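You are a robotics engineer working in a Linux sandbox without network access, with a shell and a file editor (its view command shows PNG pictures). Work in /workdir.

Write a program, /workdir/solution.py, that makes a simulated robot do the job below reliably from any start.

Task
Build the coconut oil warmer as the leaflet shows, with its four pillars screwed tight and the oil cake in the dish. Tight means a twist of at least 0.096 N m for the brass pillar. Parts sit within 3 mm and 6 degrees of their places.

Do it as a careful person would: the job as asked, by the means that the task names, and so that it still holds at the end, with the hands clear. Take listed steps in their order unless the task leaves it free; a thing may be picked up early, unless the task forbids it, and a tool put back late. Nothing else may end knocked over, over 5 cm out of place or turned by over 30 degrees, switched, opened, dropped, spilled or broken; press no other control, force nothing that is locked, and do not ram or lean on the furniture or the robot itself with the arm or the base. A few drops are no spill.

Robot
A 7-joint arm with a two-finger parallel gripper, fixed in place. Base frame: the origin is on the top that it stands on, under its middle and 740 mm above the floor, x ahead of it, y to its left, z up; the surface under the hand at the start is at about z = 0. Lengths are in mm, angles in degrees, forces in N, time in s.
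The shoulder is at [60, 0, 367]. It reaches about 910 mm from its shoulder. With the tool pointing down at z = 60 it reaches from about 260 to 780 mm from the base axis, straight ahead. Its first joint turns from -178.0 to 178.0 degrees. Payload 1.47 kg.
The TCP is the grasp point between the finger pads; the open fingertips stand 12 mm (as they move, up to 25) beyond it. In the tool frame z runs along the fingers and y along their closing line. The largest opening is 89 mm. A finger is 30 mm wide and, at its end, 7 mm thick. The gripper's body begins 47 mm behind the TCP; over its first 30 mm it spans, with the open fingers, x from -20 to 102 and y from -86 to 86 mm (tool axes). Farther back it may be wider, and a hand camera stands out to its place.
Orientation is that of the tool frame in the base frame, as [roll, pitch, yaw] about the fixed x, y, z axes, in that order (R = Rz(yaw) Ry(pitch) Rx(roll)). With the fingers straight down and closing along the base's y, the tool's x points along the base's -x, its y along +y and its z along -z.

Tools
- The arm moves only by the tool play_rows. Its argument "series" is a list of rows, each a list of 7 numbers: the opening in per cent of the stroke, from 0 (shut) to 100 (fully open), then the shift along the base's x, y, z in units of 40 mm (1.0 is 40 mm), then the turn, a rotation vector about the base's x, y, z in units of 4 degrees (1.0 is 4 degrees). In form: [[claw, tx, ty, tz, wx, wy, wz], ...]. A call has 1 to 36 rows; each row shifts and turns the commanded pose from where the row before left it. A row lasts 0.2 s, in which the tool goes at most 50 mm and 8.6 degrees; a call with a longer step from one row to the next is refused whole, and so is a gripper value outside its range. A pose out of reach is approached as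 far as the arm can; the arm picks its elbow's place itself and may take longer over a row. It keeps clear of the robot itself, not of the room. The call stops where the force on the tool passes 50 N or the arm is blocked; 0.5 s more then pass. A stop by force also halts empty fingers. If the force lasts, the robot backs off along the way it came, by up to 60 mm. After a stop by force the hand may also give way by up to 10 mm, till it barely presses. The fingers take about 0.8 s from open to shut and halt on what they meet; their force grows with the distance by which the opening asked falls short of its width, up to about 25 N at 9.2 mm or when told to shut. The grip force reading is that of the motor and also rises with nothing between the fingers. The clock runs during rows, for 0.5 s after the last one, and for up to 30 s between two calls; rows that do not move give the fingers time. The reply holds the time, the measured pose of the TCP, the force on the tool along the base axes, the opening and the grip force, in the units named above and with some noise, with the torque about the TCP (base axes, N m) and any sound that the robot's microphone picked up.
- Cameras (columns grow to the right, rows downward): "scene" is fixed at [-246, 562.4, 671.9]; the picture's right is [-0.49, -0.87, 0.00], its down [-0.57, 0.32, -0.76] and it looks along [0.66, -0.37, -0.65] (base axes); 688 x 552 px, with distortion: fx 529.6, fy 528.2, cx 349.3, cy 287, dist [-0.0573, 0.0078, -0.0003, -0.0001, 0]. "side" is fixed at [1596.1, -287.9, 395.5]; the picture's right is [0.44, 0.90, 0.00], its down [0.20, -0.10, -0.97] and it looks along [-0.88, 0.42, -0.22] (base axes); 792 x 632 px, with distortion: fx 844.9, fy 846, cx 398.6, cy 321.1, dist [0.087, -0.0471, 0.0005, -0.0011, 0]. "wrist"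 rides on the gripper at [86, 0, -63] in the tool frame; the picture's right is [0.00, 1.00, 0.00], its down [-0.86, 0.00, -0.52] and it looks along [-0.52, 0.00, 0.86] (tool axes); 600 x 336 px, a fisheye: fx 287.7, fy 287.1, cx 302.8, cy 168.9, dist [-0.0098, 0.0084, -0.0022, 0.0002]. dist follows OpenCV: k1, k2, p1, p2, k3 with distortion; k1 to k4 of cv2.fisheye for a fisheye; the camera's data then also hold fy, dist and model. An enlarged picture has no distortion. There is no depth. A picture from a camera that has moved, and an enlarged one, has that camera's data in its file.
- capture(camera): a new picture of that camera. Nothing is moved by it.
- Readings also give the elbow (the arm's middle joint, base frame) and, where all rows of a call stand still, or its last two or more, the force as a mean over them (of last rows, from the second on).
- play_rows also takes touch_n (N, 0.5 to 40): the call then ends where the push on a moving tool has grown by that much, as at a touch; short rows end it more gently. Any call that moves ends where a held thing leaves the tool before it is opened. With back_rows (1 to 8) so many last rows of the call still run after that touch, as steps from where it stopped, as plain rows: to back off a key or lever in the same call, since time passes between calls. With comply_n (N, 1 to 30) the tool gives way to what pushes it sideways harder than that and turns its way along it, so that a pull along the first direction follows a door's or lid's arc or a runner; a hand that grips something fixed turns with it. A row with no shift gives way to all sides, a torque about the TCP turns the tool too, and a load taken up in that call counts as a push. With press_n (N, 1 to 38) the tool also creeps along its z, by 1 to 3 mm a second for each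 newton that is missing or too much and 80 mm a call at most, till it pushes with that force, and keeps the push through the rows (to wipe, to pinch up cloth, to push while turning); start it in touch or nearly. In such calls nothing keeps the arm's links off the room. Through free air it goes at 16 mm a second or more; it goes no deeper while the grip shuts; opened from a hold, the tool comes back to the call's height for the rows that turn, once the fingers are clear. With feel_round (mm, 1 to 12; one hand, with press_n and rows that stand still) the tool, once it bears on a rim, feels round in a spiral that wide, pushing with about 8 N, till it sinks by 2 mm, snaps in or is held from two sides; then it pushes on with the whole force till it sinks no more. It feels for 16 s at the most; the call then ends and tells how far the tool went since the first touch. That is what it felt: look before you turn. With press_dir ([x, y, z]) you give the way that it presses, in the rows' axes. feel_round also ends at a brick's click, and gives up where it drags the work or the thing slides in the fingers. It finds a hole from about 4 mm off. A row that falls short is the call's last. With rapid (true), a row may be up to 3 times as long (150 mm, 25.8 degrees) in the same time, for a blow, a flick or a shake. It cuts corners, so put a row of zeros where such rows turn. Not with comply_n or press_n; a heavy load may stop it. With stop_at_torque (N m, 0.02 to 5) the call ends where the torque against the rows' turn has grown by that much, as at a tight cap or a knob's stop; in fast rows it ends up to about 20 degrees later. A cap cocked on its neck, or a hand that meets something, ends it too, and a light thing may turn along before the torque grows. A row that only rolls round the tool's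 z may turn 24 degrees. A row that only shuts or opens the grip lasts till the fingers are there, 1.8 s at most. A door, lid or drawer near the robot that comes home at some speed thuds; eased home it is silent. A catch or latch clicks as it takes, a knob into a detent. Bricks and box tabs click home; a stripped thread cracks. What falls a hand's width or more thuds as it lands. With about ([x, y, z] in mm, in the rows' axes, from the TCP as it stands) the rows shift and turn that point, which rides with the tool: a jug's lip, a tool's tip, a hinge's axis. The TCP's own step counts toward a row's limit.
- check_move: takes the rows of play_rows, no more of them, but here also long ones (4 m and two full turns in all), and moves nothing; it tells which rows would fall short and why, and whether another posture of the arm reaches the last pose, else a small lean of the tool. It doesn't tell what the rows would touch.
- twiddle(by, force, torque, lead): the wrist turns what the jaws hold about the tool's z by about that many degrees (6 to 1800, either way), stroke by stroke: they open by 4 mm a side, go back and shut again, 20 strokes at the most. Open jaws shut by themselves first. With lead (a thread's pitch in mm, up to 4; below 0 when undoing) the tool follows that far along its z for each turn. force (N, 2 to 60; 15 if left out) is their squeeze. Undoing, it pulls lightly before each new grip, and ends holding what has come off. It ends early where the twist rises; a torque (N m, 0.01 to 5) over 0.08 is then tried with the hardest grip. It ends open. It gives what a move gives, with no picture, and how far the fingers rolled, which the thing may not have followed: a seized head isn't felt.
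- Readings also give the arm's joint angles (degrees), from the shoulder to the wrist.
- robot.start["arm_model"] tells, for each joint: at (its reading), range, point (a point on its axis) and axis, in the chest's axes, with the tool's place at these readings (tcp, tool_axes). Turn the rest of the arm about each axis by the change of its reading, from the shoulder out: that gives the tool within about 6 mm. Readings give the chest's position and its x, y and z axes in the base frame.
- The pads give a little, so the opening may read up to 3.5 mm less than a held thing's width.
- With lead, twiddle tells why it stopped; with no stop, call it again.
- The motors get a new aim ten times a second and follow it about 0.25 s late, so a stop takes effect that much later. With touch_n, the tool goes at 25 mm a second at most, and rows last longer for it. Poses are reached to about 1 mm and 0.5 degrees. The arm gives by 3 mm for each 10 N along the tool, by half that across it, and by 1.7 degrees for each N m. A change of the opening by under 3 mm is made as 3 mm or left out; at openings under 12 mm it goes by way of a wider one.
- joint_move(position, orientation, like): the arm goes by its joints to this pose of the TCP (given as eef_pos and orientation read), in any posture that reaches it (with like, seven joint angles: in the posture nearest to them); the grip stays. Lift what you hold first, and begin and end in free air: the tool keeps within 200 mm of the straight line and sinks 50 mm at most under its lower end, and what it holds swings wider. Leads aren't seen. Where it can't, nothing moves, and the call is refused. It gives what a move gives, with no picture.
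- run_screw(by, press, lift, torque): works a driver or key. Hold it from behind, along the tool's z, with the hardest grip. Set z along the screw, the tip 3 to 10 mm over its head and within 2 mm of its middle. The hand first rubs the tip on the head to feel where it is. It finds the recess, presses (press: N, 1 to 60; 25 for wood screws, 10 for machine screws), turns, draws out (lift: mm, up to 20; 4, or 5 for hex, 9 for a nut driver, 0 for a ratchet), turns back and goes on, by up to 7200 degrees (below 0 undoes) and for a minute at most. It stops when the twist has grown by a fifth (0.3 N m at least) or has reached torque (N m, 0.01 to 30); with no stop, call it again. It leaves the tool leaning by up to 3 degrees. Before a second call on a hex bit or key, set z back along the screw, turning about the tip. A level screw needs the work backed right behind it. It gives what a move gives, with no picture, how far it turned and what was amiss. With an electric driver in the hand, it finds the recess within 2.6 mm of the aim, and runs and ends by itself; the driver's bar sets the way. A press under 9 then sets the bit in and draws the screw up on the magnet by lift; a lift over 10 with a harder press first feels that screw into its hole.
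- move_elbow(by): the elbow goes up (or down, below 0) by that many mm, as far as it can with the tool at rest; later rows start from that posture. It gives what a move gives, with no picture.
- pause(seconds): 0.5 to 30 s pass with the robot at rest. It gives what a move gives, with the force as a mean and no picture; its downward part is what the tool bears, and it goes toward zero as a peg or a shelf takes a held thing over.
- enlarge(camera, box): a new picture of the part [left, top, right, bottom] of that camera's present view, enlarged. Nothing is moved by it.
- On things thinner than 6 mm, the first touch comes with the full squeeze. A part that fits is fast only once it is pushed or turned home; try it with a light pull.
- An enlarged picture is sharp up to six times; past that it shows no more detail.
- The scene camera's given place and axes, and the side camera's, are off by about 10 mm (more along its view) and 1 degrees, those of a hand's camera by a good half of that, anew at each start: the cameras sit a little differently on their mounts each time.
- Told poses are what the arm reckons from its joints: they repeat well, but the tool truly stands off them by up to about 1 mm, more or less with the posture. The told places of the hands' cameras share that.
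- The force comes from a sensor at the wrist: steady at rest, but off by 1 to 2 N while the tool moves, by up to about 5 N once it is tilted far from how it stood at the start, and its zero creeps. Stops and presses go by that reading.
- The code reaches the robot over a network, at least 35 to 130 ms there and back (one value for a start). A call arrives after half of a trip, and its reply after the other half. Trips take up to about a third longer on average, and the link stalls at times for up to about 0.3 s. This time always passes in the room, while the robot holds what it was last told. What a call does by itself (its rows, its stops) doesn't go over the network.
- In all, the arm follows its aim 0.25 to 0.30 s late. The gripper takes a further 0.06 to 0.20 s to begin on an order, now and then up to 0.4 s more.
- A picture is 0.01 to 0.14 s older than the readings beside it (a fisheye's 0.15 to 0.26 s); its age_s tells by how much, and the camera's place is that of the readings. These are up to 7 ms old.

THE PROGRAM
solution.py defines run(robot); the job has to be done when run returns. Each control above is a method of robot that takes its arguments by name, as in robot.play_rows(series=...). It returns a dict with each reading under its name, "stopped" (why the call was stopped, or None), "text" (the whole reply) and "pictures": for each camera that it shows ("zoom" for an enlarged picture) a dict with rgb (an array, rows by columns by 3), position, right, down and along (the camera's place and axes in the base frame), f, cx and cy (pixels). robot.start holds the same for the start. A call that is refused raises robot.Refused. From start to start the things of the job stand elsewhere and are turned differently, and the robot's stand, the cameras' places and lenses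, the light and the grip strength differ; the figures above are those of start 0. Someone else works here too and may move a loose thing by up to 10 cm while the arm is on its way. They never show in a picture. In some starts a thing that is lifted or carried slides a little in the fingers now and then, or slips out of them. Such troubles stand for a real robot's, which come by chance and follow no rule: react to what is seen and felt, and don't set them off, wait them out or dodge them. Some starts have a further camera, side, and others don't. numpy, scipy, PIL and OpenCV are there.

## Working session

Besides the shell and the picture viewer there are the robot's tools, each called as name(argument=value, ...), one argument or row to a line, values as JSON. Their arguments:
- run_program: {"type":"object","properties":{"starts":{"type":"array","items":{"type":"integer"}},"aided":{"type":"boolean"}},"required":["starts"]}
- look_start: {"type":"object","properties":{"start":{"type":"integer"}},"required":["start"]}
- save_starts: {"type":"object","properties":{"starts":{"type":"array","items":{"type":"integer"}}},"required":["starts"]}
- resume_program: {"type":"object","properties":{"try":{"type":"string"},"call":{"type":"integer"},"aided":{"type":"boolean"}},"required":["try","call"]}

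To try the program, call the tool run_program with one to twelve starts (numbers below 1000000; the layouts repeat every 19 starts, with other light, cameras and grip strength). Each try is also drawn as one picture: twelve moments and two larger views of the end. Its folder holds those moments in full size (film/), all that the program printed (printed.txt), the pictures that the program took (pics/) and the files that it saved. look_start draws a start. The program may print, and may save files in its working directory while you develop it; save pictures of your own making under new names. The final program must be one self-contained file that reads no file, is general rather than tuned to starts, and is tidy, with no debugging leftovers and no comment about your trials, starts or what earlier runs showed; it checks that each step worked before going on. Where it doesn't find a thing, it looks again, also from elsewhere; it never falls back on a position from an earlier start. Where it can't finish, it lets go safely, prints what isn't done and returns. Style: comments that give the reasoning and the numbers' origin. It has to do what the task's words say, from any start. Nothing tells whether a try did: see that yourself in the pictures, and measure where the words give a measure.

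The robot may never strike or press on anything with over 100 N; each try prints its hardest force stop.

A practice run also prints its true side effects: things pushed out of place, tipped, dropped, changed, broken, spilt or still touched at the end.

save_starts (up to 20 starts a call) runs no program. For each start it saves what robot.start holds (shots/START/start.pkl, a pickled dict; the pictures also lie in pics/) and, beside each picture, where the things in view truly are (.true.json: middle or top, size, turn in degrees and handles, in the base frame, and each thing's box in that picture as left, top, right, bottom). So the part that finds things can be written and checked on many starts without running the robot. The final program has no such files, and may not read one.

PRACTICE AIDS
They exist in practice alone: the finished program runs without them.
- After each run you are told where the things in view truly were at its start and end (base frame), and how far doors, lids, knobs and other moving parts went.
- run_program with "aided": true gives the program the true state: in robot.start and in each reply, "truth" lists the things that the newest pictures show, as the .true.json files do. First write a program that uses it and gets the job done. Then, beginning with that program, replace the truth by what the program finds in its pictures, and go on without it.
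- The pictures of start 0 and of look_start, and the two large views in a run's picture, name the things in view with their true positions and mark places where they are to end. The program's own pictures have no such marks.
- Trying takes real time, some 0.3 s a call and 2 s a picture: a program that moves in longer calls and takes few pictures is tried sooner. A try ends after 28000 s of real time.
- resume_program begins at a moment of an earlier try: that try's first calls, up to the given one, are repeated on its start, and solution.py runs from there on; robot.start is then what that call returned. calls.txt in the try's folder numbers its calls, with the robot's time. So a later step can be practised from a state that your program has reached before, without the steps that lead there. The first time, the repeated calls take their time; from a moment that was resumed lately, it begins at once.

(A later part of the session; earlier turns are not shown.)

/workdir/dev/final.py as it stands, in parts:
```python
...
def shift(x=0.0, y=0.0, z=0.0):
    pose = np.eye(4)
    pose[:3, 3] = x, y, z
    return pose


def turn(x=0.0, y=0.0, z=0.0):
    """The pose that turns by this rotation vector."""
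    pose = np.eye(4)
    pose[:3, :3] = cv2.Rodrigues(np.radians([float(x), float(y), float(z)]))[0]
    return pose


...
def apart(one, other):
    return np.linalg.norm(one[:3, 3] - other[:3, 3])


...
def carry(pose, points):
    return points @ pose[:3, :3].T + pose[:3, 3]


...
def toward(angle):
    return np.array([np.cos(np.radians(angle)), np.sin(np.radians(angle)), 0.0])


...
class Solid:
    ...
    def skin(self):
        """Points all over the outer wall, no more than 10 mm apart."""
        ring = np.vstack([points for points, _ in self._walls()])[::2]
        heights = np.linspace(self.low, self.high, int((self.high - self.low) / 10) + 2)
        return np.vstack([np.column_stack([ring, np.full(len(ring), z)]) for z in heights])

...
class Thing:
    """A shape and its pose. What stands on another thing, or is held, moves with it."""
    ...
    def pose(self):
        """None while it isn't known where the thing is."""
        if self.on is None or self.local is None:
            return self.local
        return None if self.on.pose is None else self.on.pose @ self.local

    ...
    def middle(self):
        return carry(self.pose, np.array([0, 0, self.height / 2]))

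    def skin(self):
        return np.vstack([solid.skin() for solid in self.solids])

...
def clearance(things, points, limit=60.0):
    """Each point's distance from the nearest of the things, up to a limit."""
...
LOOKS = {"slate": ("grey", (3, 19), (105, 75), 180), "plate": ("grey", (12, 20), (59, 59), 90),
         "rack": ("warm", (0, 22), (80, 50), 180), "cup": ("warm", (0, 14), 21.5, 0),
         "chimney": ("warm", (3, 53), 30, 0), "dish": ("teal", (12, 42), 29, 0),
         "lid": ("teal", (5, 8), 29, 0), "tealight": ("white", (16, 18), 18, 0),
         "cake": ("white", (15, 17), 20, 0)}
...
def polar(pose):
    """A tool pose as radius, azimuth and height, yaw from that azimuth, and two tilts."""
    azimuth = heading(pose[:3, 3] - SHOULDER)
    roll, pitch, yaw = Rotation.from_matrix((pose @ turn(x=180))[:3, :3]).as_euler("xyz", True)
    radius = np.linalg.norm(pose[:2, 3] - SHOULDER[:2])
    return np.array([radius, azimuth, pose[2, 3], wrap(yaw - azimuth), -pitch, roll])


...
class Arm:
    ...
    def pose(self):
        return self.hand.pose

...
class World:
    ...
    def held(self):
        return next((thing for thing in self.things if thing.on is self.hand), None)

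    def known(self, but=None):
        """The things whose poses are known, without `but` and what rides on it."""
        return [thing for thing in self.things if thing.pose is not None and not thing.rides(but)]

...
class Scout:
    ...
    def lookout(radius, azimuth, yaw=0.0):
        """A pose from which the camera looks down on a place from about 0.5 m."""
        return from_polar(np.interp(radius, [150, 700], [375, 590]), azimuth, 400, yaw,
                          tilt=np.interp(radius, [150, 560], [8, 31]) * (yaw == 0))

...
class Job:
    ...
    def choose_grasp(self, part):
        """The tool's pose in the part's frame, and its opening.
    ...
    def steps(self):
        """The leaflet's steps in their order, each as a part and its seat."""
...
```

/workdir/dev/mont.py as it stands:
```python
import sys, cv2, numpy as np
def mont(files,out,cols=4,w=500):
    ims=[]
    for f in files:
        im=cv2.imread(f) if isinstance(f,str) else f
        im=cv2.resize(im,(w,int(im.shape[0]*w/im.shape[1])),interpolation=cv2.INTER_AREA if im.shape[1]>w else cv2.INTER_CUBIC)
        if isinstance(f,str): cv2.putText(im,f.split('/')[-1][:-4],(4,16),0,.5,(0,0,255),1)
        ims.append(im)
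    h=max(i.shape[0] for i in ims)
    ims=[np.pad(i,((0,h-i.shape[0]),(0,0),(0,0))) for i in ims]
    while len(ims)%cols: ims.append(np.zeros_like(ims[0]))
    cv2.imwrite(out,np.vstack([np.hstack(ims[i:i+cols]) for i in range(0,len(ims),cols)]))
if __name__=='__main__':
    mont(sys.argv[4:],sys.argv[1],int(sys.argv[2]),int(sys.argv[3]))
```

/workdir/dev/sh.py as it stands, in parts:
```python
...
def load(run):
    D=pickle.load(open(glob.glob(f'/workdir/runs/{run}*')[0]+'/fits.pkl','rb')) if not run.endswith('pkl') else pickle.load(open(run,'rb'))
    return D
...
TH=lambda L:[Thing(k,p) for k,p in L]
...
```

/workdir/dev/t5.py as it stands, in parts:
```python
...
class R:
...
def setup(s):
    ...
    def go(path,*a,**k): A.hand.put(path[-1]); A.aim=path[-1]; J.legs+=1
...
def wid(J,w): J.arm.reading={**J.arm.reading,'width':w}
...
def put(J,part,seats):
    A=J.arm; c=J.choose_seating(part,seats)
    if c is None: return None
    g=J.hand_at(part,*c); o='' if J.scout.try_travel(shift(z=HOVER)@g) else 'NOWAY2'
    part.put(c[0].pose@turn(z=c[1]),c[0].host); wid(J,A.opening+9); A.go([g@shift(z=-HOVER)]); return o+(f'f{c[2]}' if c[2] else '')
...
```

View /workdir/runs/022_start14/film.png

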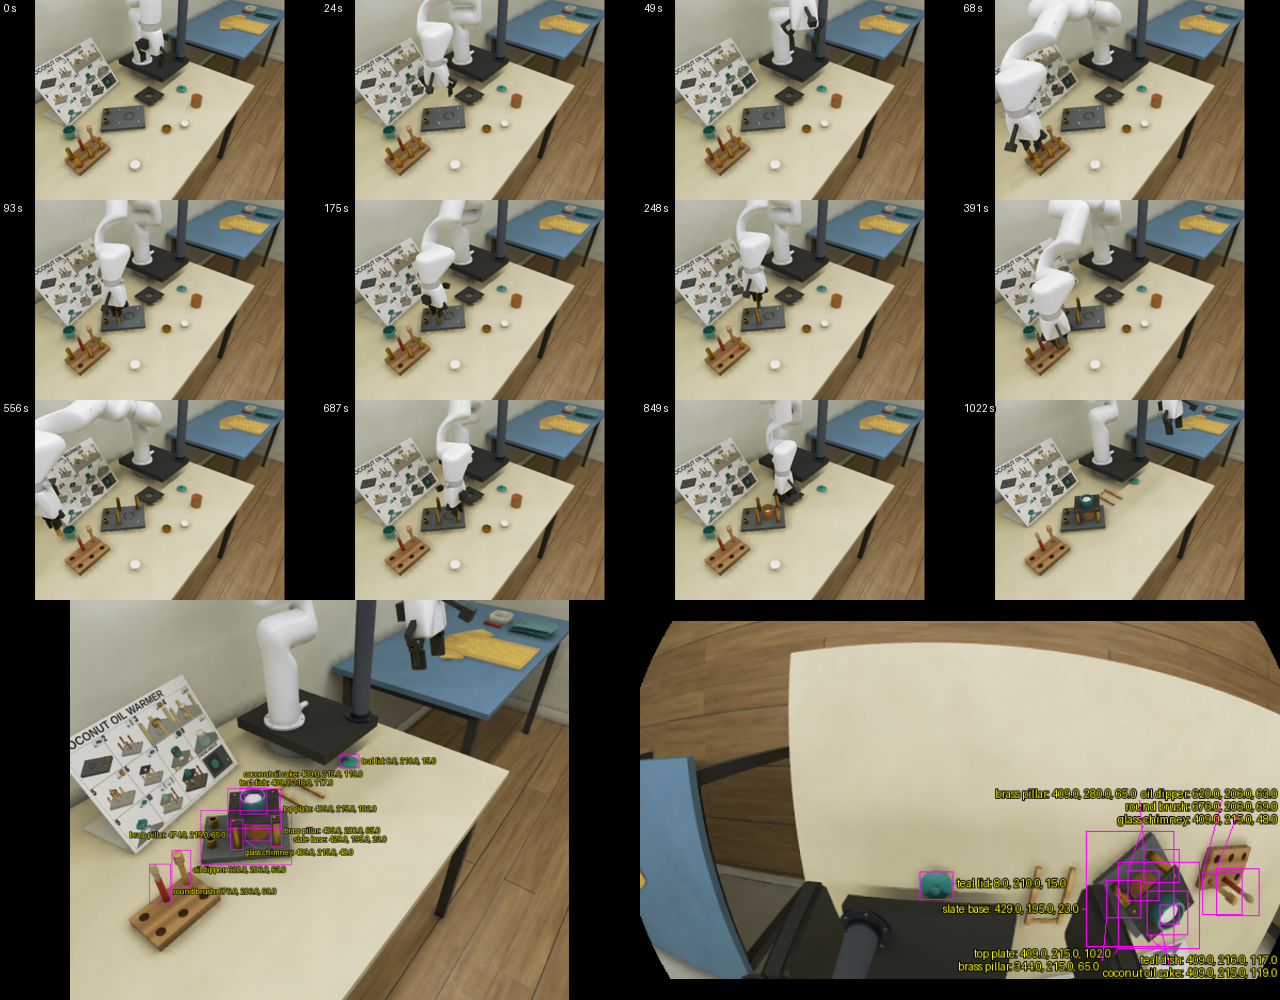

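```bash
cd /workdir/runs; tail -32 022_start14/log.txt | cut -c1-220; echo; grep -n -B8 -A25 "left the tool" 022_start11/log.txt | cut -c1-260 | head -60
```

```text
 926.6    #434 fit dish 0.99 d [-0.11  0.09  0.  ] rot [ 0.  0. -0.] at [409.4 214.8  96. ] 
 926.6 #434 advance dish DONE off [-0.11  0.09  0.  ] (5s)
 926.6 #435 choose_grasp cake [680.  39.  34.   1.  -0.  -0.] open 55.2 theta 0 (1s)
 933.7    #440 fit cake 1.00 d [-0.1  -0.13  0.  ] rot [0. 0. 0.] at [590.8 425.1   0. ] 
 948.5    #451 fit cake HELD 0.90 d [-0.32  0.25  0.07] rot [-0.01 -2.12 -0.  ] at [590.9 424.6  45.1] 
 948.5 #451 pick cake [680.  39.  79.   2.   0.   0.] w38.7 g27.8 e23 (29s)
 948.5 #452 choose_seating cake [409.  32. 164.   3.   2.   0.] fall 20  (4s)
 955.4    #456 fit cake HELD 0.90 d [ 0.14 -0.02 -0.18] rot [ 0.12  0.04 -0.  ] at [409.5 214.4 210.1] 
 955.4    #457 fit slate 0.81 d [-0.32 -0.23  0.  ] rot [0.   0.   0.01] at [429.  194.5   0. ] 
 955.4    #458 fit dish 0.98 d [-0.04  0.04  0.  ] rot [ 0.  0. -0.] at [409.  214.6  96. ] 
 966.3 #465 lower cake True off [ 0.07 -0.08 20.62] lean 0.1 F [-0.7, 0.4, -0.9] (14s)
 972.3    #470 fit slate 0.81 d [ 0.13 -0.1   0.  ] rot [ 0.    0.   -0.01] at [429.2 194.4   0. ] 
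 972.3    #471 fit cake 0.96 d [-0.01 -0.13  0.  ] rot [0. 0. 0.] at [409.2 214.4 110. ] 
 972.3 #471 advance cake DONE off [-0.01 -0.13  0.  ] (5s)
 972.3 #472 choose_grasp lid [288.  92.  41.  -2.  -0.  -0.] open 32 theta 0 (1s)
 978.0    #476 fit lid 0.94 d [0.05 0.53 0.  ] rot [0. 0. 0.] at [ 49.3 288.    0. ] 
 986.3 #481 pick TROUBLE the fingers closed to 0.0 mm on the lid
 994.9    #487 fit lid 0.00 d [-0. -0.  0.] rot [0. 0. 0.] at [ 49.3 288.    0. ] 
 994.9 #487 recover [429.  92. 400.  -0.  16.   0.] w88.9 g0.1 e18 (11s)
 997.3    #492 fit lid 0.94 d [ 3.56 -1.56  0.  ] rot [0. 0. 0.] at [  8.6 208.4   0. ] 
 997.3 #492 choose_grasp TROUBLE the hand has no way to the lid
1002.7 #493 recover [429.  92. 400.  -0.  16.   0.] w88.9 g0.0 e18 (4s)
1002.7 #493 choose_grasp TROUBLE the hand has no way to the lid
1007.6 #494 recover [429.  92. 400.  -0.  16.   0.] w88.9 g0.1 e18 (4s)
1007.6 #494 choose_grasp TROUBLE the hand has no way to the lid
1012.5 #495 recover [429.  92. 400.  -0.  16.   0.] w88.9 g0.2 e18 (4s)
1012.5 #495 choose_grasp TROUBLE the hand has no way to the lid
1017.3 #496 recover [429.  92. 400.  -0.  16.   0.] w88.9 g0.0 e18 (4s)
1017.3 #496 choose_grasp TROUBLE the hand has no way to the lid
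1022.2 #497 recover [429.  92. 400.  -0.  16.   0.] w88.9 g0.1 e18 (4s)
1022.2 #497 choose_grasp TROUBLE the hand has no way to the lid
1022.2 #497 let_go [429.  92. 400.  -0.  16.   0.] w88.9 g0.1 e18 (0s)

92- 490.3    #197 twiddle {'by': 1800, 'force': 15, 'torque': 0.16, 'lead': 1} eef_pos: [514.1, 280.5, 102.1] | wrist_force: [-0.5, 0.7, 0.5] | width: 27.9 | fingers rolled: 310.0 | strokes: 4 | stopped: the twist at the wrist rose to the torque asked for
93- 529.5 #200 screw_down pillar [ 533.   32.  182. -123.   -1.    0.] w27.9 g0.2 e33 (168s)
94- 529.5    #201 fit slate 0.87 d [ 0.18 -0.32  0.  ] rot [ 0.    0.   -0.04] at [440.  234.9   0. ] 
95- 529.5    #202 fit pillar 0.94 d [-0.09  0.19  0.  ] rot [-0.28 -0.09 -0.  ] at [513.8 281.2  20. ] 
96- 529.5 #202 advance pillar DONE off [-0.09  0.19  0.  ] (3s)
97- 529.5 #203 choose_grasp pillar [754.  20.  75.  -2.  10.  -0.] open 34 theta 10 (1s)
98- 537.7    #208 fit rack 0.80 d [-0.13  0.2   0.  ] rot [ 0.    0.   -0.12] at [707.1 265.4   0. ] 
99- 537.7    #209 fit pillar 0.79 d [0.27 0.03 0.  ] rot [ 0.06 -0.27  0.  ] at [769.1 255.5   5. ] 
100: 547.0    #216 play_rows {} eef_pos: [769.9, 254.6, 119.4] | wrist_force: [0.0, 0.7, 0.2] | width: 0.0 | stopped in row 8: the held thing left the tool; the commanded pose is now the measured one
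101: 549.6 #216 pick TROUBLE a move was stopped: stopped in row 8: the held thing left the tool; the commanded pose is 
102- 554.0 #218 recover [739.  20. 199.  -2.  10.  -0.] w0.0 g22.4 e-2 (5s)
103- 557.8    #223 fit pillar 0.90 d [ 1.49 -0.05 -8.21] rot [ 0.25 -2.65 -0.  ] at [767.7 255.1  -3.2] 
104- 557.8 #223 spot_fallen pillar FOUND [769.43 255.84  41.25] lean 2 (2s)
105- 557.8 #224 choose_grasp pillar [755.  20.  67.  17.  13.   1.] open 34 theta 15 (1s)
106- 562.6    #228 fit pillar 0.85 d [-0.43  0.18  7.78] rot [-0.19  2.37 -0.  ] at [768.5 255.2   4.5] 
107- 562.6 #228 pick pillar [738.  19. 144.  18.  13.   1.] w34.5 g0.1 e-16 (8s)
108- 562.6 #229 choose_grasp pillar [754.  20.  74.  -2.  10.  -0.] open 34 theta 10 (1s)
109- 566.3    #233 fit pillar 0.90 d [-0.54 -0.36  0.88] rot [-0.09  0.08 -0.  ] at [768.9 255.7   5.4] 
110- 578.7    #242 fit pillar HELD 0.93 d [-0.8   0.1   0.07] rot [0.12 0.03 0.  ] at [768.4 255.   50.2] 
111- 578.7 #242 pick pillar [754.  20. 119.  -2.  10.   0.] w18.0 g27.9 e1 (27s)
112- 578.7 #243 choose_seating pillar [493.  23.  93.  -3.  10.   0.] fall 0  (0s)
113- 588.4    #249 fit pillar HELD 0.91 d [-0.09 -0.06  0.15] rot [ 0.08  0.06 -0.  ] at [514.4 189.2 103.5] 
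114- 588.4    #250 fit slate 0.92 d [-0.21  0.16  0.  ] rot [ 0.    0.   -0.08] at [439.8 235.    0. ] 
115- 595.9    #257 play_rows {'touch_n': 4} eef_pos: [515.0, 189.1, 93.3] | wrist_force: [-0.4, 1.0, 0.6] | width: 18.0 | stopped in row 8: TOUCH
116- 598.0 #257 lower pillar True off [-0.47 -0.18  0.25] lean 0.3 F [-0.4, 1.0, 0.6] (16s)
117- 604.0    #262 fit slate 0.88 d [-0.03 -0.02  0.  ] rot [0.   0.   0.05] at [439.8 235.    0. ] 
118- 604.0    #263 fit pillar 0.88 d [-0.14 -0.07  0.  ] rot [ 0.03 -0.15  0.  ] at [513.7 189.1  24. ] 
119- 607.8    #268 fit slate 0.90 d [ 0.02 -0.13  0.  ] rot [ 0.    0.   -0.03] at [439.8 234.9   0. ] 
120- 613.9    #272 twiddle {'by': 1800, 'force': 15, 'torque': 0.16, 'lead': 1} eef_pos: [514.8, 188.6, 103.0] | wrist_force: [-0.2, 0.9, 0.6] | width: 27.9 | fingers rolled: 1090.0 | strokes: 7
121- 675.6    #273 twiddle {'by': 1800, 'force': 15, 'torque': 0.16, 'lead': 1} eef_pos: [514.3, 189.4, 102.6] | wrist_force: [-0.1, 0.4, 0.7] | width: 27.9 | fingers rolled: 309.0 | strokes: 4 | stopped: the twist at the wrist rose to the torque asked for
122- 714.6 #276 screw_down pillar [ 491.   23.  182. -124.   -1.    0.] w27.9 g0.0 e29 (178s)
123- 714.6    #277 fit slate 0.93 d [ 0.36 -0.03  0.  ] rot [ 0.    0.   -0.03] at [440.1 234.9   0. ] 
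124- 714.6    #278 fit pillar 0.93 d [-0.06  0.31  0.  ] rot [-0.27 -0.11  0.  ] at [514.1 189.2  20. ] 
125- 714.6 #278 advance pillar DONE off [-0.06  0.31  0.  ] (5s)
126- 714.6 #279 choose_grasp cup [512.  51.  30.  -1.  -0.  -0.] open 59.4 theta 0 (1s)
```

```bash
cd /workdir/dev; cat mkres.py; cat t5.py; cat t14.py; cat res.py | cut -c1-200
```

```text
import sys,pickle,base64,zlib
S=pickle.load(open(f'/workdir/runs/{sys.argv[1]}/states.pkl','rb')); n=int(sys.argv[2]); print([(k,v['kind'],v['call']) for k,v in S.items()]); st=S[n]; print(st['kind'],'call',st['call'])
open('res.py','w').write(f'''
import base64,zlib
_ST=pickle.loads(zlib.decompress(base64.b64decode({base64.b64encode(zlib.compress(pickle.dumps(st)))!r})))
_i0=Job.__init__
def _i1(s,robot):
    robot.start=_ST['start']; _i0(s,robot); W=s.world; _N[0]=_ST['call']
    _K[0]=_ST.get('done',{n+1})
    for t,(on,loc,*lk) in zip(W.things,_ST['things']): t.on=None if on is None else W.hand if on==-1 else W.things[on]; t.local=loc; t.likely=lk[0] if lk else []
    L=W['leaflet']
    if L.pose[2,2]>.8: L.put(L.pose@turn(x=90))
    W.table=_ST['table']; s.arm.mount=_ST['mount']; s.scout.calibrated=True; s.arm.act('pause',seconds=.5); s.arm.claw=100*s.arm.opening/OPEN
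Job.__init__=_i1
def _prep(s):
    if s.world.held: s.arm.claw=0; s.recover()
    return True
Job.prepare=_prep
_steps=Job.steps
Job.steps=lambda s:_steps(s)[_ST.get('done',{n+1}):]
''')
exec(open('final.py').read())
from tr import *
import time,sys
np.set_printoptions(precision=0,suppress=True,linewidth=170)
NM={'slate':'slate base','plate':'top plate','cup':'candle cup','chimney':'glass chimney','dish':'teal dish','lid':'teal lid','tealight':'tealight','cake':'coconut oil cake'}
class R:
    def __init__(s,d): s.start=d
    def check_move(s,series): assert len(series)<=36; return {'text':'every row is in reach'}
def setup(s):
    T={t['name']:t for t in truth(s)}; J=Job(R(start(s))); P=lambda t:shift(*t['centre'][:2])@turn(z=t['yaw']); W=J.world; A=J.arm
    for k,n in NM.items():
        if n in T: W[k].put(shift(z=12*(k=='plate'))@P(T[n])); W.table.append(P(T[n])[:3,3])
    W['rack'].put(P(T['round brush'])@shift(y=-28))
    if W['plate'].pose is not None: W['rest'].put(shift(z=-12)@W['plate'].pose)
    if 'leaflet' in T: W['leaflet'].put(P(T['leaflet'])@shift(y=-96.5)@turn(x=60))
    J.legs=0
    def go(path,*a,**k): A.hand.put(path[-1]); A.aim=path[-1]; J.legs+=1
    A.go=go; A.rest=A.raise_elbow=lambda:0; go([J.scout.lookout(640,J.scout.middle)]); return J
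def wid(J,w): J.arm.reading={**J.arm.reading,'width':w}
def take(J,part):
    A=J.arm; g,op=J.choose_grasp(part); g=part.pose@g; o=''
    if not J.scout.try_travel(g@shift(z=-HOVER),op): o+='NOWAY1'
    gap=J.world.room([g],hand_balls(op),but=part)[0][0]; A.go([g]); part.put(part.pose,A.hand); wid(J,GRIPS[part.kind][0]); A.go([shift(z=30)@g]); t=180-lean(g)
    return o+(f"(t{t:.0f},y{polar(g)[3]:.0f})" if t>1 else '')+(f'g{gap:.0f}' if gap<6 else '')+('' if op-GRIPS[part.kind][0]>15 else 'n')
def put(J,part,seats):
    A=J.arm; c=J.choose_seating(part,seats)
    if c is None: return None
    g=J.hand_at(part,*c); o='' if J.scout.try_travel(shift(z=HOVER)@g) else 'NOWAY2'
    part.put(c[0].pose@turn(z=c[1]),c[0].host); wid(J,A.opening+9); A.go([g@shift(z=-HOVER)]); return o+(f'f{c[2]}' if c[2] else '')
if __name__=='__main__':
  for s in ([int(a) for a in sys.argv[1:]] or S):
    J=setup(s); o=f'{s}:'; t0=time.time()
    for part,seat in J.steps():
        if part.pose is None: o+=f' {part.kind}?'; part.put(seat.pose,seat.host); continue
        o+=' '+part.kind[:3]
        try: o+=take(J,part)
        except Trouble: o+=f' NOGRASP r={polar(part.pose)[0]:.0f}'; part.put(seat.pose,seat.host); continue
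        r=put(J,part,[seat]); o+='RELAY' if r is None else r
        part.put(seat.pose if part.kind!='pillar' else shift(z=-4)@seat.pose,seat.host)
    print(o,J.legs,f'{time.time()-t0:.0f}s',flush=True)
from sh import *
import json,time,os
from PIL import Image
def wide_before(run,d):
    best=None
    for f in sorted(glob.glob(f'/workdir/runs/{run}/pics/*_wrist.json')):
        j=json.load(open(f))
        if np.linalg.norm(np.array(j['position'])-d['pic']['position'])<.6: best=f,j; 
        if best and abs(int(os.path.basename(f).split('_')[0])-d['id']*1.08)<15: break
    f,j=best; print(f); j['rgb']=np.array(Image.open(f[:-4]+'png').convert('RGB')); return View(j,d['mount'],d['balls'])
ims=[]
for a in sys.argv[1:]:
    run,i=a.replace(':','_start').split('#'); d={d['id']:d for d in load(run)}[int(i)]; v=vw(d); f=d['fits'][0]; others=TH([o for o in f['others'] if o[0]!='hand']); wide=wide_before(run,d)
    T=v.told@v.mount; h,w=v.rgb.shape[:2]; r=T[:3,:3]@[(w/2-v.picture['cx'])/v.picture['f'],(h/2-v.picture['cy'])/v.picture['f'],1]; place=T[:3,3]-r*(T[2,3]-50)/r[2]; place[2]=0
    part=Thing(f['kind']); t=time.time(); F=[]; print(a,place)
    for p in resting_poses(v,wide,part,others,place,44):
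        part.put(p); s=match(v,part,[],others,*part.freedom(12)); print('  ',p[:3,3].round(),round(lean(p)),'->',part.pose[:3,3].round(1),round(lean(part.pose)),round(heading(part.pose[:,2])),'%.2f'%s); sk=carry(part.pose,part.skin()); F.append((s-.08*(not level(p))-(abs(min(clearance(others,sk).min(),sk[:,2].min()))>4),part.pose))
    print(time.time()-t); part.put(max(F,key=lambda f:f[0])[1]); im=draw(v,[part],others,3); u=(v.project(part.middle())*3).astype(int); k=int(v.scale(part.middle())*3*65); ims.append(cv2.getRectSubPix(im,(2*k,2*k),(float(u[0]),float(u[1]))))
mont(ims,'/workdir/v/a.png',3,600)

import base64,zlib
_ST=pickle.loads(zlib.decompress(base64.b64decode(b'eJy9V3tYE1cW55HwVOtbVNRIu4p+EHk/LDpTUaOi7IqKrkoxJEMSCUlIJhJUEAUUdFbiOm5Xae3iq2jV2n5CxfI5WVxcXaVWtPr5qKaCD0QLKoK6RXZm7kwIgYTQtd4/MnfO/Z17fuf87mOSzdlR
_i0=Job.__init__
def _i1(s,robot):
    robot.start=_ST['start']; _i0(s,robot); W=s.world; _N[0]=_ST['call']
    for t,(on,loc) in zip(W.things,_ST['things']): t.on=None if on is None else W.things[on]; t.local=loc
    L=W['leaflet']
    if L.pose[2,2]>.8: L.put(L.pose@turn(x=90))
    W.table=_ST['table']; s.arm.mount=_ST['mount']; s.scout.calibrated=True; s.arm.act('pause',seconds=.5); s.arm.claw=100*s.arm.opening/OPEN
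Job.__init__=_i1
Job.prepare=lambda s:True
_steps=Job.steps
Job.steps=lambda s:_steps(s)[10:]
```

View /workdir/runs/021_start12/film.png

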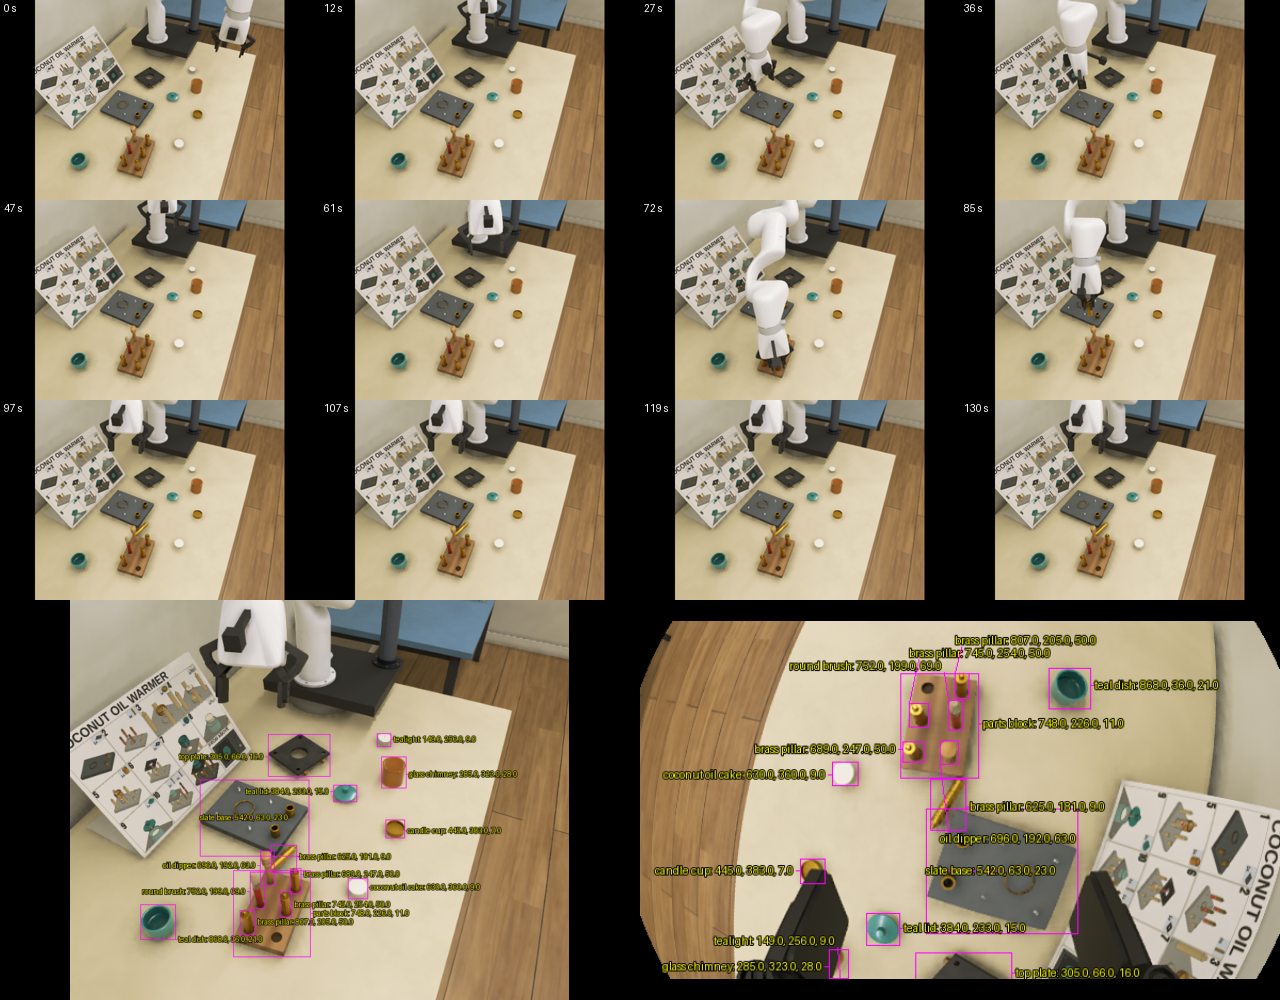

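```bash
cd /workdir/runs; ls | tr '\n' ' '; echo; grep -H "left the tool" */log.txt | grep -v "^02[01]" | grep "play_rows\|twiddle" | cut -c1-260; echo; grep -H -i "slipped" */log.txt | cut -c1-200; cd ../dev; cat t12.py; python3 t12.py 2>&1 | tail -30
```

```text
002_start0 003_start3 004_start0 005_start0 006_start0 007_start2 007_start3 007_start4 007_start5 007_start6 007_start7 008_start0 008_start12 008_start5 009_start0 010_start0 011_start0 011_start12 011_start18 011_start3 011_start5 011_start6 012_start6 013_start6 014_start6 015_start0 015_start12 015_start18 015_start3 015_start5 015_start6 016_start18 016_start3 016_start5 016_start6 017_start13 017_start2 017_start3 017_start6 017_start7 017_start9 018_start13 019_start0 019_start12 019_start20 019_start23 019_start27 019_start9 020_start12 020_start23 020_start27 020_start3 021_start12 021_start23 021_start27 021_start3 022_start10 022_start11 022_start14 022_start15 022_start16 022_start17 022_start4 022_start8 
015_start0/log.txt: 234.3    #111 play_rows {} eef_pos: [378.3, 202.8, 137.3] | wrist_force: [-0.2, 0.3, 1.5] | width: 0.0 | stopped in row 7: the held thing left the tool; the commanded pose is now the measured one
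019_start0/log.txt: 905.2    #438 play_rows {} eef_pos: [43.6, 371.9, 34.2] | wrist_force: [0.2, -0.3, 0.2] | width: 38.9 | stopped in row 1: the held thing left the tool; the commanded pose is now the measured one
019_start0/log.txt: 928.6    #457 play_rows {} eef_pos: [43.4, 372.6, 34.0] | wrist_force: [0.2, -0.1, -0.2] | width: 38.9 | stopped in row 1: the held thing left the tool; the commanded pose is now the measured one
019_start0/log.txt: 931.6    #459 play_rows {} eef_pos: [43.5, 371.9, 61.9] | wrist_force: [-0.1, -0.8, 0.3] | width: 37.9 | stopped in row 6: the held thing left the tool; the commanded pose is now the measured one
019_start12/log.txt: 959.6    #463 play_rows {} eef_pos: [697.9, 313.7, 34.2] | wrist_force: [-0.8, 0.1, -0.8] | width: 38.8 | stopped in row 1: the held thing left the tool; the commanded pose is now the measured one
019_start23/log.txt: 983.9    #484 play_rows {} eef_pos: [86.5, 341.4, 33.7] | wrist_force: [0.5, 0.4, 0.5] | width: 38.9 | stopped in row 1: the held thing left the tool; the commanded pose is now the measured one
019_start23/log.txt:1010.1    #503 play_rows {} eef_pos: [86.4, 341.0, 47.8] | wrist_force: [0.4, 0.1, -0.4] | width: 37.5 | stopped in row 3: the held thing left the tool; the commanded pose is now the measured one
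022_start11/log.txt: 547.0    #216 play_rows {} eef_pos: [769.9, 254.6, 119.4] | wrist_force: [0.0, 0.7, 0.2] | width: 0.0 | stopped in row 8: the held thing left the tool; the commanded pose is now the measured one

016_start3/log.txt: 946.3 #457 pick TROUBLE the cake has slipped out
016_start3/log.txt: 958.3 #464 advance TROUBLE the cake has slipped out
016_start5/log.txt: 924.4 #449 advance TROUBLE the cake has slipped out
from sh import *
for r in [r.split('/')[-1] for r in sorted(glob.glob('/workdir/runs/01[1-9]_start*'))]:
    try: D=load(r)
    except Exception as e: continue
    n=0;out=[]
    for d in D:
        fs=[f for f in d['fits'] if f.get('held')]
        if not fs: continue
        n+=1; f=max(fs,key=lambda f:f['s']); L0=inverse(d['hand'])@f['p0']; L1=inverse(d['hand'])@f['p1']
        if f['kind']!='brush' and (apart(L0,L1)>2 or np.linalg.norm(turn_between(L0,L1))>4 or f['s']<.65): out.append(f"{d['id']} {f['kind']} {f['s']:.2f} {L1[:3,3]-L0[:3,3]} {turn_between(L0,L1)}")
    print(r,n,*out,sep='\n    ' if out else ' ')
017_start2
    26
    171 pillar 0.93 [-0.75 -0.5  18.96] [ 0.33  0.18 -0.  ]
017_start3
    27
    300 tealight 0.92 [-0.86 -0.1  -0.16] [ 0.11 -4.55  0.  ]
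    306 tealight 0.97 [ 0.93 -0.02 -0.46] [-0.61  4.45  0.  ]
017_start6
    28
    314 tealight 0.99 [ 0.51  0.   -0.1 ] [-0.09  4.27  0.  ]
017_start7 26
017_start9
    2
    60 pillar 0.93 [ 3.65  0.67 -3.85] [-0.72  2.53  0.  ]
018_start13 0
019_start0 28
019_start12
    31
    296 tealight 0.86 [-0.38  0.37  0.23] [-0.87 -4.43 -0.  ]
    302 tealight 0.91 [0.74 0.02 1.1 ] [0.46 4.14 0.  ]
019_start20
    27
    304 tealight 0.84 [-1.3   0.35  0.11] [-0.53 -4.79 -0.  ]
    310 tealight 0.92 [ 1.47  0.01 -0.91] [ 0.08  4.74 -0.  ]
019_start23
    52
    75 pillar 0.91 [-3.35 -0.49 15.  ] [ 0.7  -0.54  0.  ]
    82 pillar 0.97 [0.88 0.38 1.83] [-0.29  0.93  0.  ]
019_start27 28
019_start9 44
```

```bash
cd /workdir/dev; cat tr.py; cat ed.py; cat > mc.py <<'E'
from t5 import *
import pickle
def sample(J,part,rng,lying=False):
    W=J.world; p0=part.pose; on=part.on
    for _ in range(200):
        if lying:
            a=rng.uniform(0,1); base=a*p0[:3,3]+(1-a)*W['slate'].pose[:3,3]; m=base*[1,1,0]+rng.uniform(0,130)*toward(rng.uniform(0,360))
            P=shift(*m)@turn(z=rng.uniform(0,360))@shift(z=part.radius)@turn(y=-90)@shift(z=-part.height/2)
            part.put(P); d=P[:3,1]*rng.choice([-1,1])
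            gap=lambda:clearance(W.known(but=part),carry(part.pose,part.skin())).min()
            if gap()<0: continue
            for _ in range(int(rng.uniform(0,250))):   # rolls till it meets something
                if gap()<1: break
                part.put(shift(*d)@part.pose)
            if polar(part.pose)[0]<820: return
        else:
            part.put(shift(*rng.uniform(40,100)*toward(rng.uniform(0,360)))@p0@shift(z=-12*(part.kind=='plate')))
            if clearance(W.known(but=part),carry(part.pose,part.skin())).min()>8: return
    part.put(p0,on)
if __name__=='__main__':
  half=int(sys.argv[1]); lying=sys.argv[2]=='l'; n=int(sys.argv[3]); out=[]; tot=0
  for s in list(S)[half::2]:
    J=setup(s); rng=np.random.default_rng(s); o=f'{s}:'
    for k,(part,seat) in enumerate(J.steps()):
        if part.pose is not None and ((part.kind=='pillar') if lying else part.kind in LOOKS):
            p0,on=part.pose,part.on
            for _ in range(n):
                part.put(p0,on); sample(J,part,rng,lying); tot+=1; P=part.pose
                J.arm.go([J.scout.lookout(*polar(P)[:2])]); wid(J,88)
                try:
                    c=J.choose_grasp(part)
                except Trouble:
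                    near=min(J.world.known(but=part),key=lambda t:clearance([t],carry(P,part.skin())).min())
                    o+=f" {part.kind}@{part.middle()[:2]}r{polar(P)[0]:.0f}/{near.kind}{clearance([near],carry(P,part.skin())).min():.0f}"; out.append((s,k,P))
        part.put(seat.pose if part.kind!='pillar' else shift(z=-4)@seat.pose,seat.host)
    print(o,flush=True)
  print(len(out),'of',tot); pickle.dump(out,open(f'mc_{sys.argv[2]}{half}.pkl','wb'))
E
export OMP_NUM_THREADS=1 OPENBLAS_NUM_THREADS=1; (timeout 560 python3 mc.py 0 m 5 > mc0.txt &  timeout 560 python3 mc.py 1 m 5 > mc1.txt; wait); cat mc0.txt mc1.txt
```

```text
import json,glob,pickle,numpy as np
def truth(s):
    T={}
    for f in glob.glob(f'/workdir/shots/{s}/pics/*.true.json'):
        for t in json.load(open(f))['things']: T[(t['name'],tuple(t['centre']))]=t
    return list(T.values())
def start(s): return pickle.load(open(f'/workdir/shots/{s}/start.pkl','rb'))
S=[0]+list(range(2,19))
def sub(f,*pairs):
    s=open(f).read()
    for a,b in zip(pairs[::2],pairs[1::2]):
        assert s.count(a)==1,(f,a,s.count(a))
        s=s.replace(a,b)
    open(f,'w').write(s)
0: chimney@[895. 245.]r870/slate60
3: cake@[876. 251.]r854/slate60 cake@[921. 164.]r876/slate60
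5: tealight@[935.  13.]r875/slate60 tealight@[922. -54.]r864/slate60 tealight@[945.  54.]r886/slate60
7:
9: tealight@[ 36. 235.]r237/stand42
11:
13:
15:
17: cake@[ 904. -165.]r860/slate60
8 of 315
2: dish@[916. 219.]r884/slate60 lid@[142. 188.]r205/stand32
4:
6: chimney@[ 926. -112.]r873/slate60 chimney@[ 912. -105.]r859/slate60 chimney@[ 954. -127.]r903/slate60
8:
10:
12: dish@[952.  20.]r892/slate60
14: lid@[ 88. 221.]r223/stand32
16: lid@[ 148. -104.]r136/stand22
18:
8 of 315
```

```bash
cd /workdir/dev; cat > t16.py <<'E'
from sh import *
for r in [r.split('/')[-1] for r in sorted(glob.glob('/workdir/runs/0[12][0-9]_start*'))]:
    if r[:3] in('020','021'): continue
    try: D=load(r)
    except Exception as e: continue
    last={};out=[];held=set()
    for d in D:
        for f in d['fits']:
            k=f['kind']
            if f.get('held'): held.add(k)
            if k in LOOKS and k not in held and f['s']>.8 and f['p1'][2,3]<15 and f['reach'][2]==0:
                p=f['p1']
                if k in last and apart(last[k],p)>25:
                    o=TH([o for o in f['others'] if o[0]!='hand']); t=Thing(k,p); sk=carry(p,t.skin()); n=min(o,key=lambda x:clearance([x],sk,200.).min())
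                    out.append(f"#{d['id']} {k} {last[k][:2,3].round()} -> {p[:2,3].round()} d{apart(last[k],p):.0f} r{polar(last[k])[0]:.0f}->{polar(p)[0]:.0f} near {n.kind} {clearance([n],sk,200.).min():.0f}")
                last[k]=p
    if out: print(r,*out,sep='\n    ')
E
python3 t16.py
```

```text
016_start3
    #471 cake [830. 178.] -> [314.  -7.] d549 r791->254 near leaflet 3
    #519 cake [309.  -7.] -> [334. -11.] d26 r249->275 near leaflet 2
019_start12
    #454 cake [631. 360.] -> [698. 314.] d81 r675->712 near rack 24
019_start23
    #436 dish [215. 327.] -> [260. 289.] d59 r361->352 near rack 38
019_start27
    #276 cup [ 488. -255.] -> [ 527. -178.] d87 r498->500 near slate 124
019_start9
    #265 cup [338. 133.] -> [328.  91.] d43 r308->283 near lid 14
022_start11
    #371 chimney [414.  92.] -> [448.  26.] d74 r365->388 near leaflet 21
022_start14
    #492 lid [ 49. 288.] -> [  9. 208.] d89 r288->215 near stand 32
022_start8
    #454 cake [ 622. -423.] -> [ 700. -447.] d81 r704->781 near rack 97
```

```bash
cd /workdir/dev; export OMP_NUM_THREADS=1 OPENBLAS_NUM_THREADS=1; (timeout 560 python3 mc.py 0 l 3 > mc0.txt &  timeout 560 python3 mc.py 1 l 3 > mc1.txt; wait); cat mc0.txt mc1.txt
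```

```text
0: pillar@[286. 215.]r348/cup1 pillar@[231. 393.]r403/rack0 pillar@[242. 203.]r306/cup1 pillar@[340. 232.]r337/slate0 pillar@[182. 244.]r238/rack1
3: pillar@[487. 310.]r505/rack1 pillar@[505. 213.]r531/rack1
5: pillar@[ 90. 175.]r219/stand33 pillar@[382. 257.]r384/rack1 pillar@[203. 257.]r250/rack1
7: pillar@[382. 240.]r419/slate10 pillar@[268. 122.]r285/rack1 pillar@[352. 196.]r342/rack1 pillar@[266. 344.]r440/slate1 pillar@[278. 287.]r366/rack0
9: pillar@[447. 136.]r454/rack0
11: pillar@[564. 250.]r594/slate1 pillar@[710. 338.]r694/rack1
13: pillar@[773. 344.]r816/rack0 pillar@[564. 338.]r582/rack0 pillar@[558. 374.]r641/rack0
15: pillar@[581. 305.]r638/slate0 pillar@[619. 163.]r604/cake1 pillar@[602. 340.]r596/slate0 pillar@[577. 318.]r637/slate0
17: pillar@[ 523. -186.]r525/slate1 pillar@[ 527. -178.]r505/slate1 pillar@[ 507. -213.]r462/slate1
28 of 108
2: pillar@[671. 304.]r656/rack0 pillar@[784. 215.]r754/rack1 pillar@[532. 295.]r532/slate0
4: pillar@[109. 215.]r181/rack31 pillar@[156. -33.]r79/stand1
6: pillar@[369.  13.]r281/rack0 pillar@[614.  -2.]r585/plate1 pillar@[309.  47.]r212/rack0
8: pillar@[ 582. -583.]r782/rack1 pillar@[ 385. -494.]r636/dish1 pillar@[ 368. -462.]r511/slate1 pillar@[ 438. -478.]r646/slate0 pillar@[ 472. -434.]r611/rack0 pillar@[ 461. -495.]r593/rack0
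10: pillar@[ 693. -155.]r680/slate0 pillar@[ 709. -272.]r748/rack1 pillar@[ 667. -253.]r701/rack0 pillar@[ 543. -254.]r501/slate0 pillar@[ 675. -180.]r621/slate1 pillar@[ 512. -346.]r607/dish0 pillar@[ 766. -325.]r733/rack0 pillar@[ 764. -145.]r674/cake1
12: pillar@[655. 278.]r698/rack0
14: pillar@[580. 272.]r548/rack0 pillar@[663. 115.]r579/dish1 pillar@[585. 283.]r635/rack1 pillar@[577. 202.]r551/rack0 pillar@[594. 169.]r567/rack0 pillar@[682. 113.]r589/dish1
16: pillar@[619. 153.]r575/rack1 pillar@[814. 167.]r790/rack1 pillar@[647.  69.]r633/rack0 pillar@[812. 163.]r778/rack1
18: pillar@[553. 369.]r641/slate0
34 of 108/workdir/dev/mc.py:28: UserWarning: Gimbal lock detected. Setting third angle to zero since it is not possible to uniquely determine all angles.
  part.put(p0,on); sample(J,part,rng,lying); tot+=1; P=part.pose
<sys>:0: UserWarning: Gimbal lock detected. Setting third angle to zero since it is not possible to uniquely determine all angles.
/workdir/dev/mc.py:28: UserWarning: Gimbal lock detected. Setting third angle to zero since it is not possible to uniquely determine all angles.
  part.put(p0,on); sample(J,part,rng,lying); tot+=1; P=part.pose
<sys>:0: UserWarning: Gimbal lock detected. Setting third angle to zero since it is not possible to uniquely determine all angles.
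```

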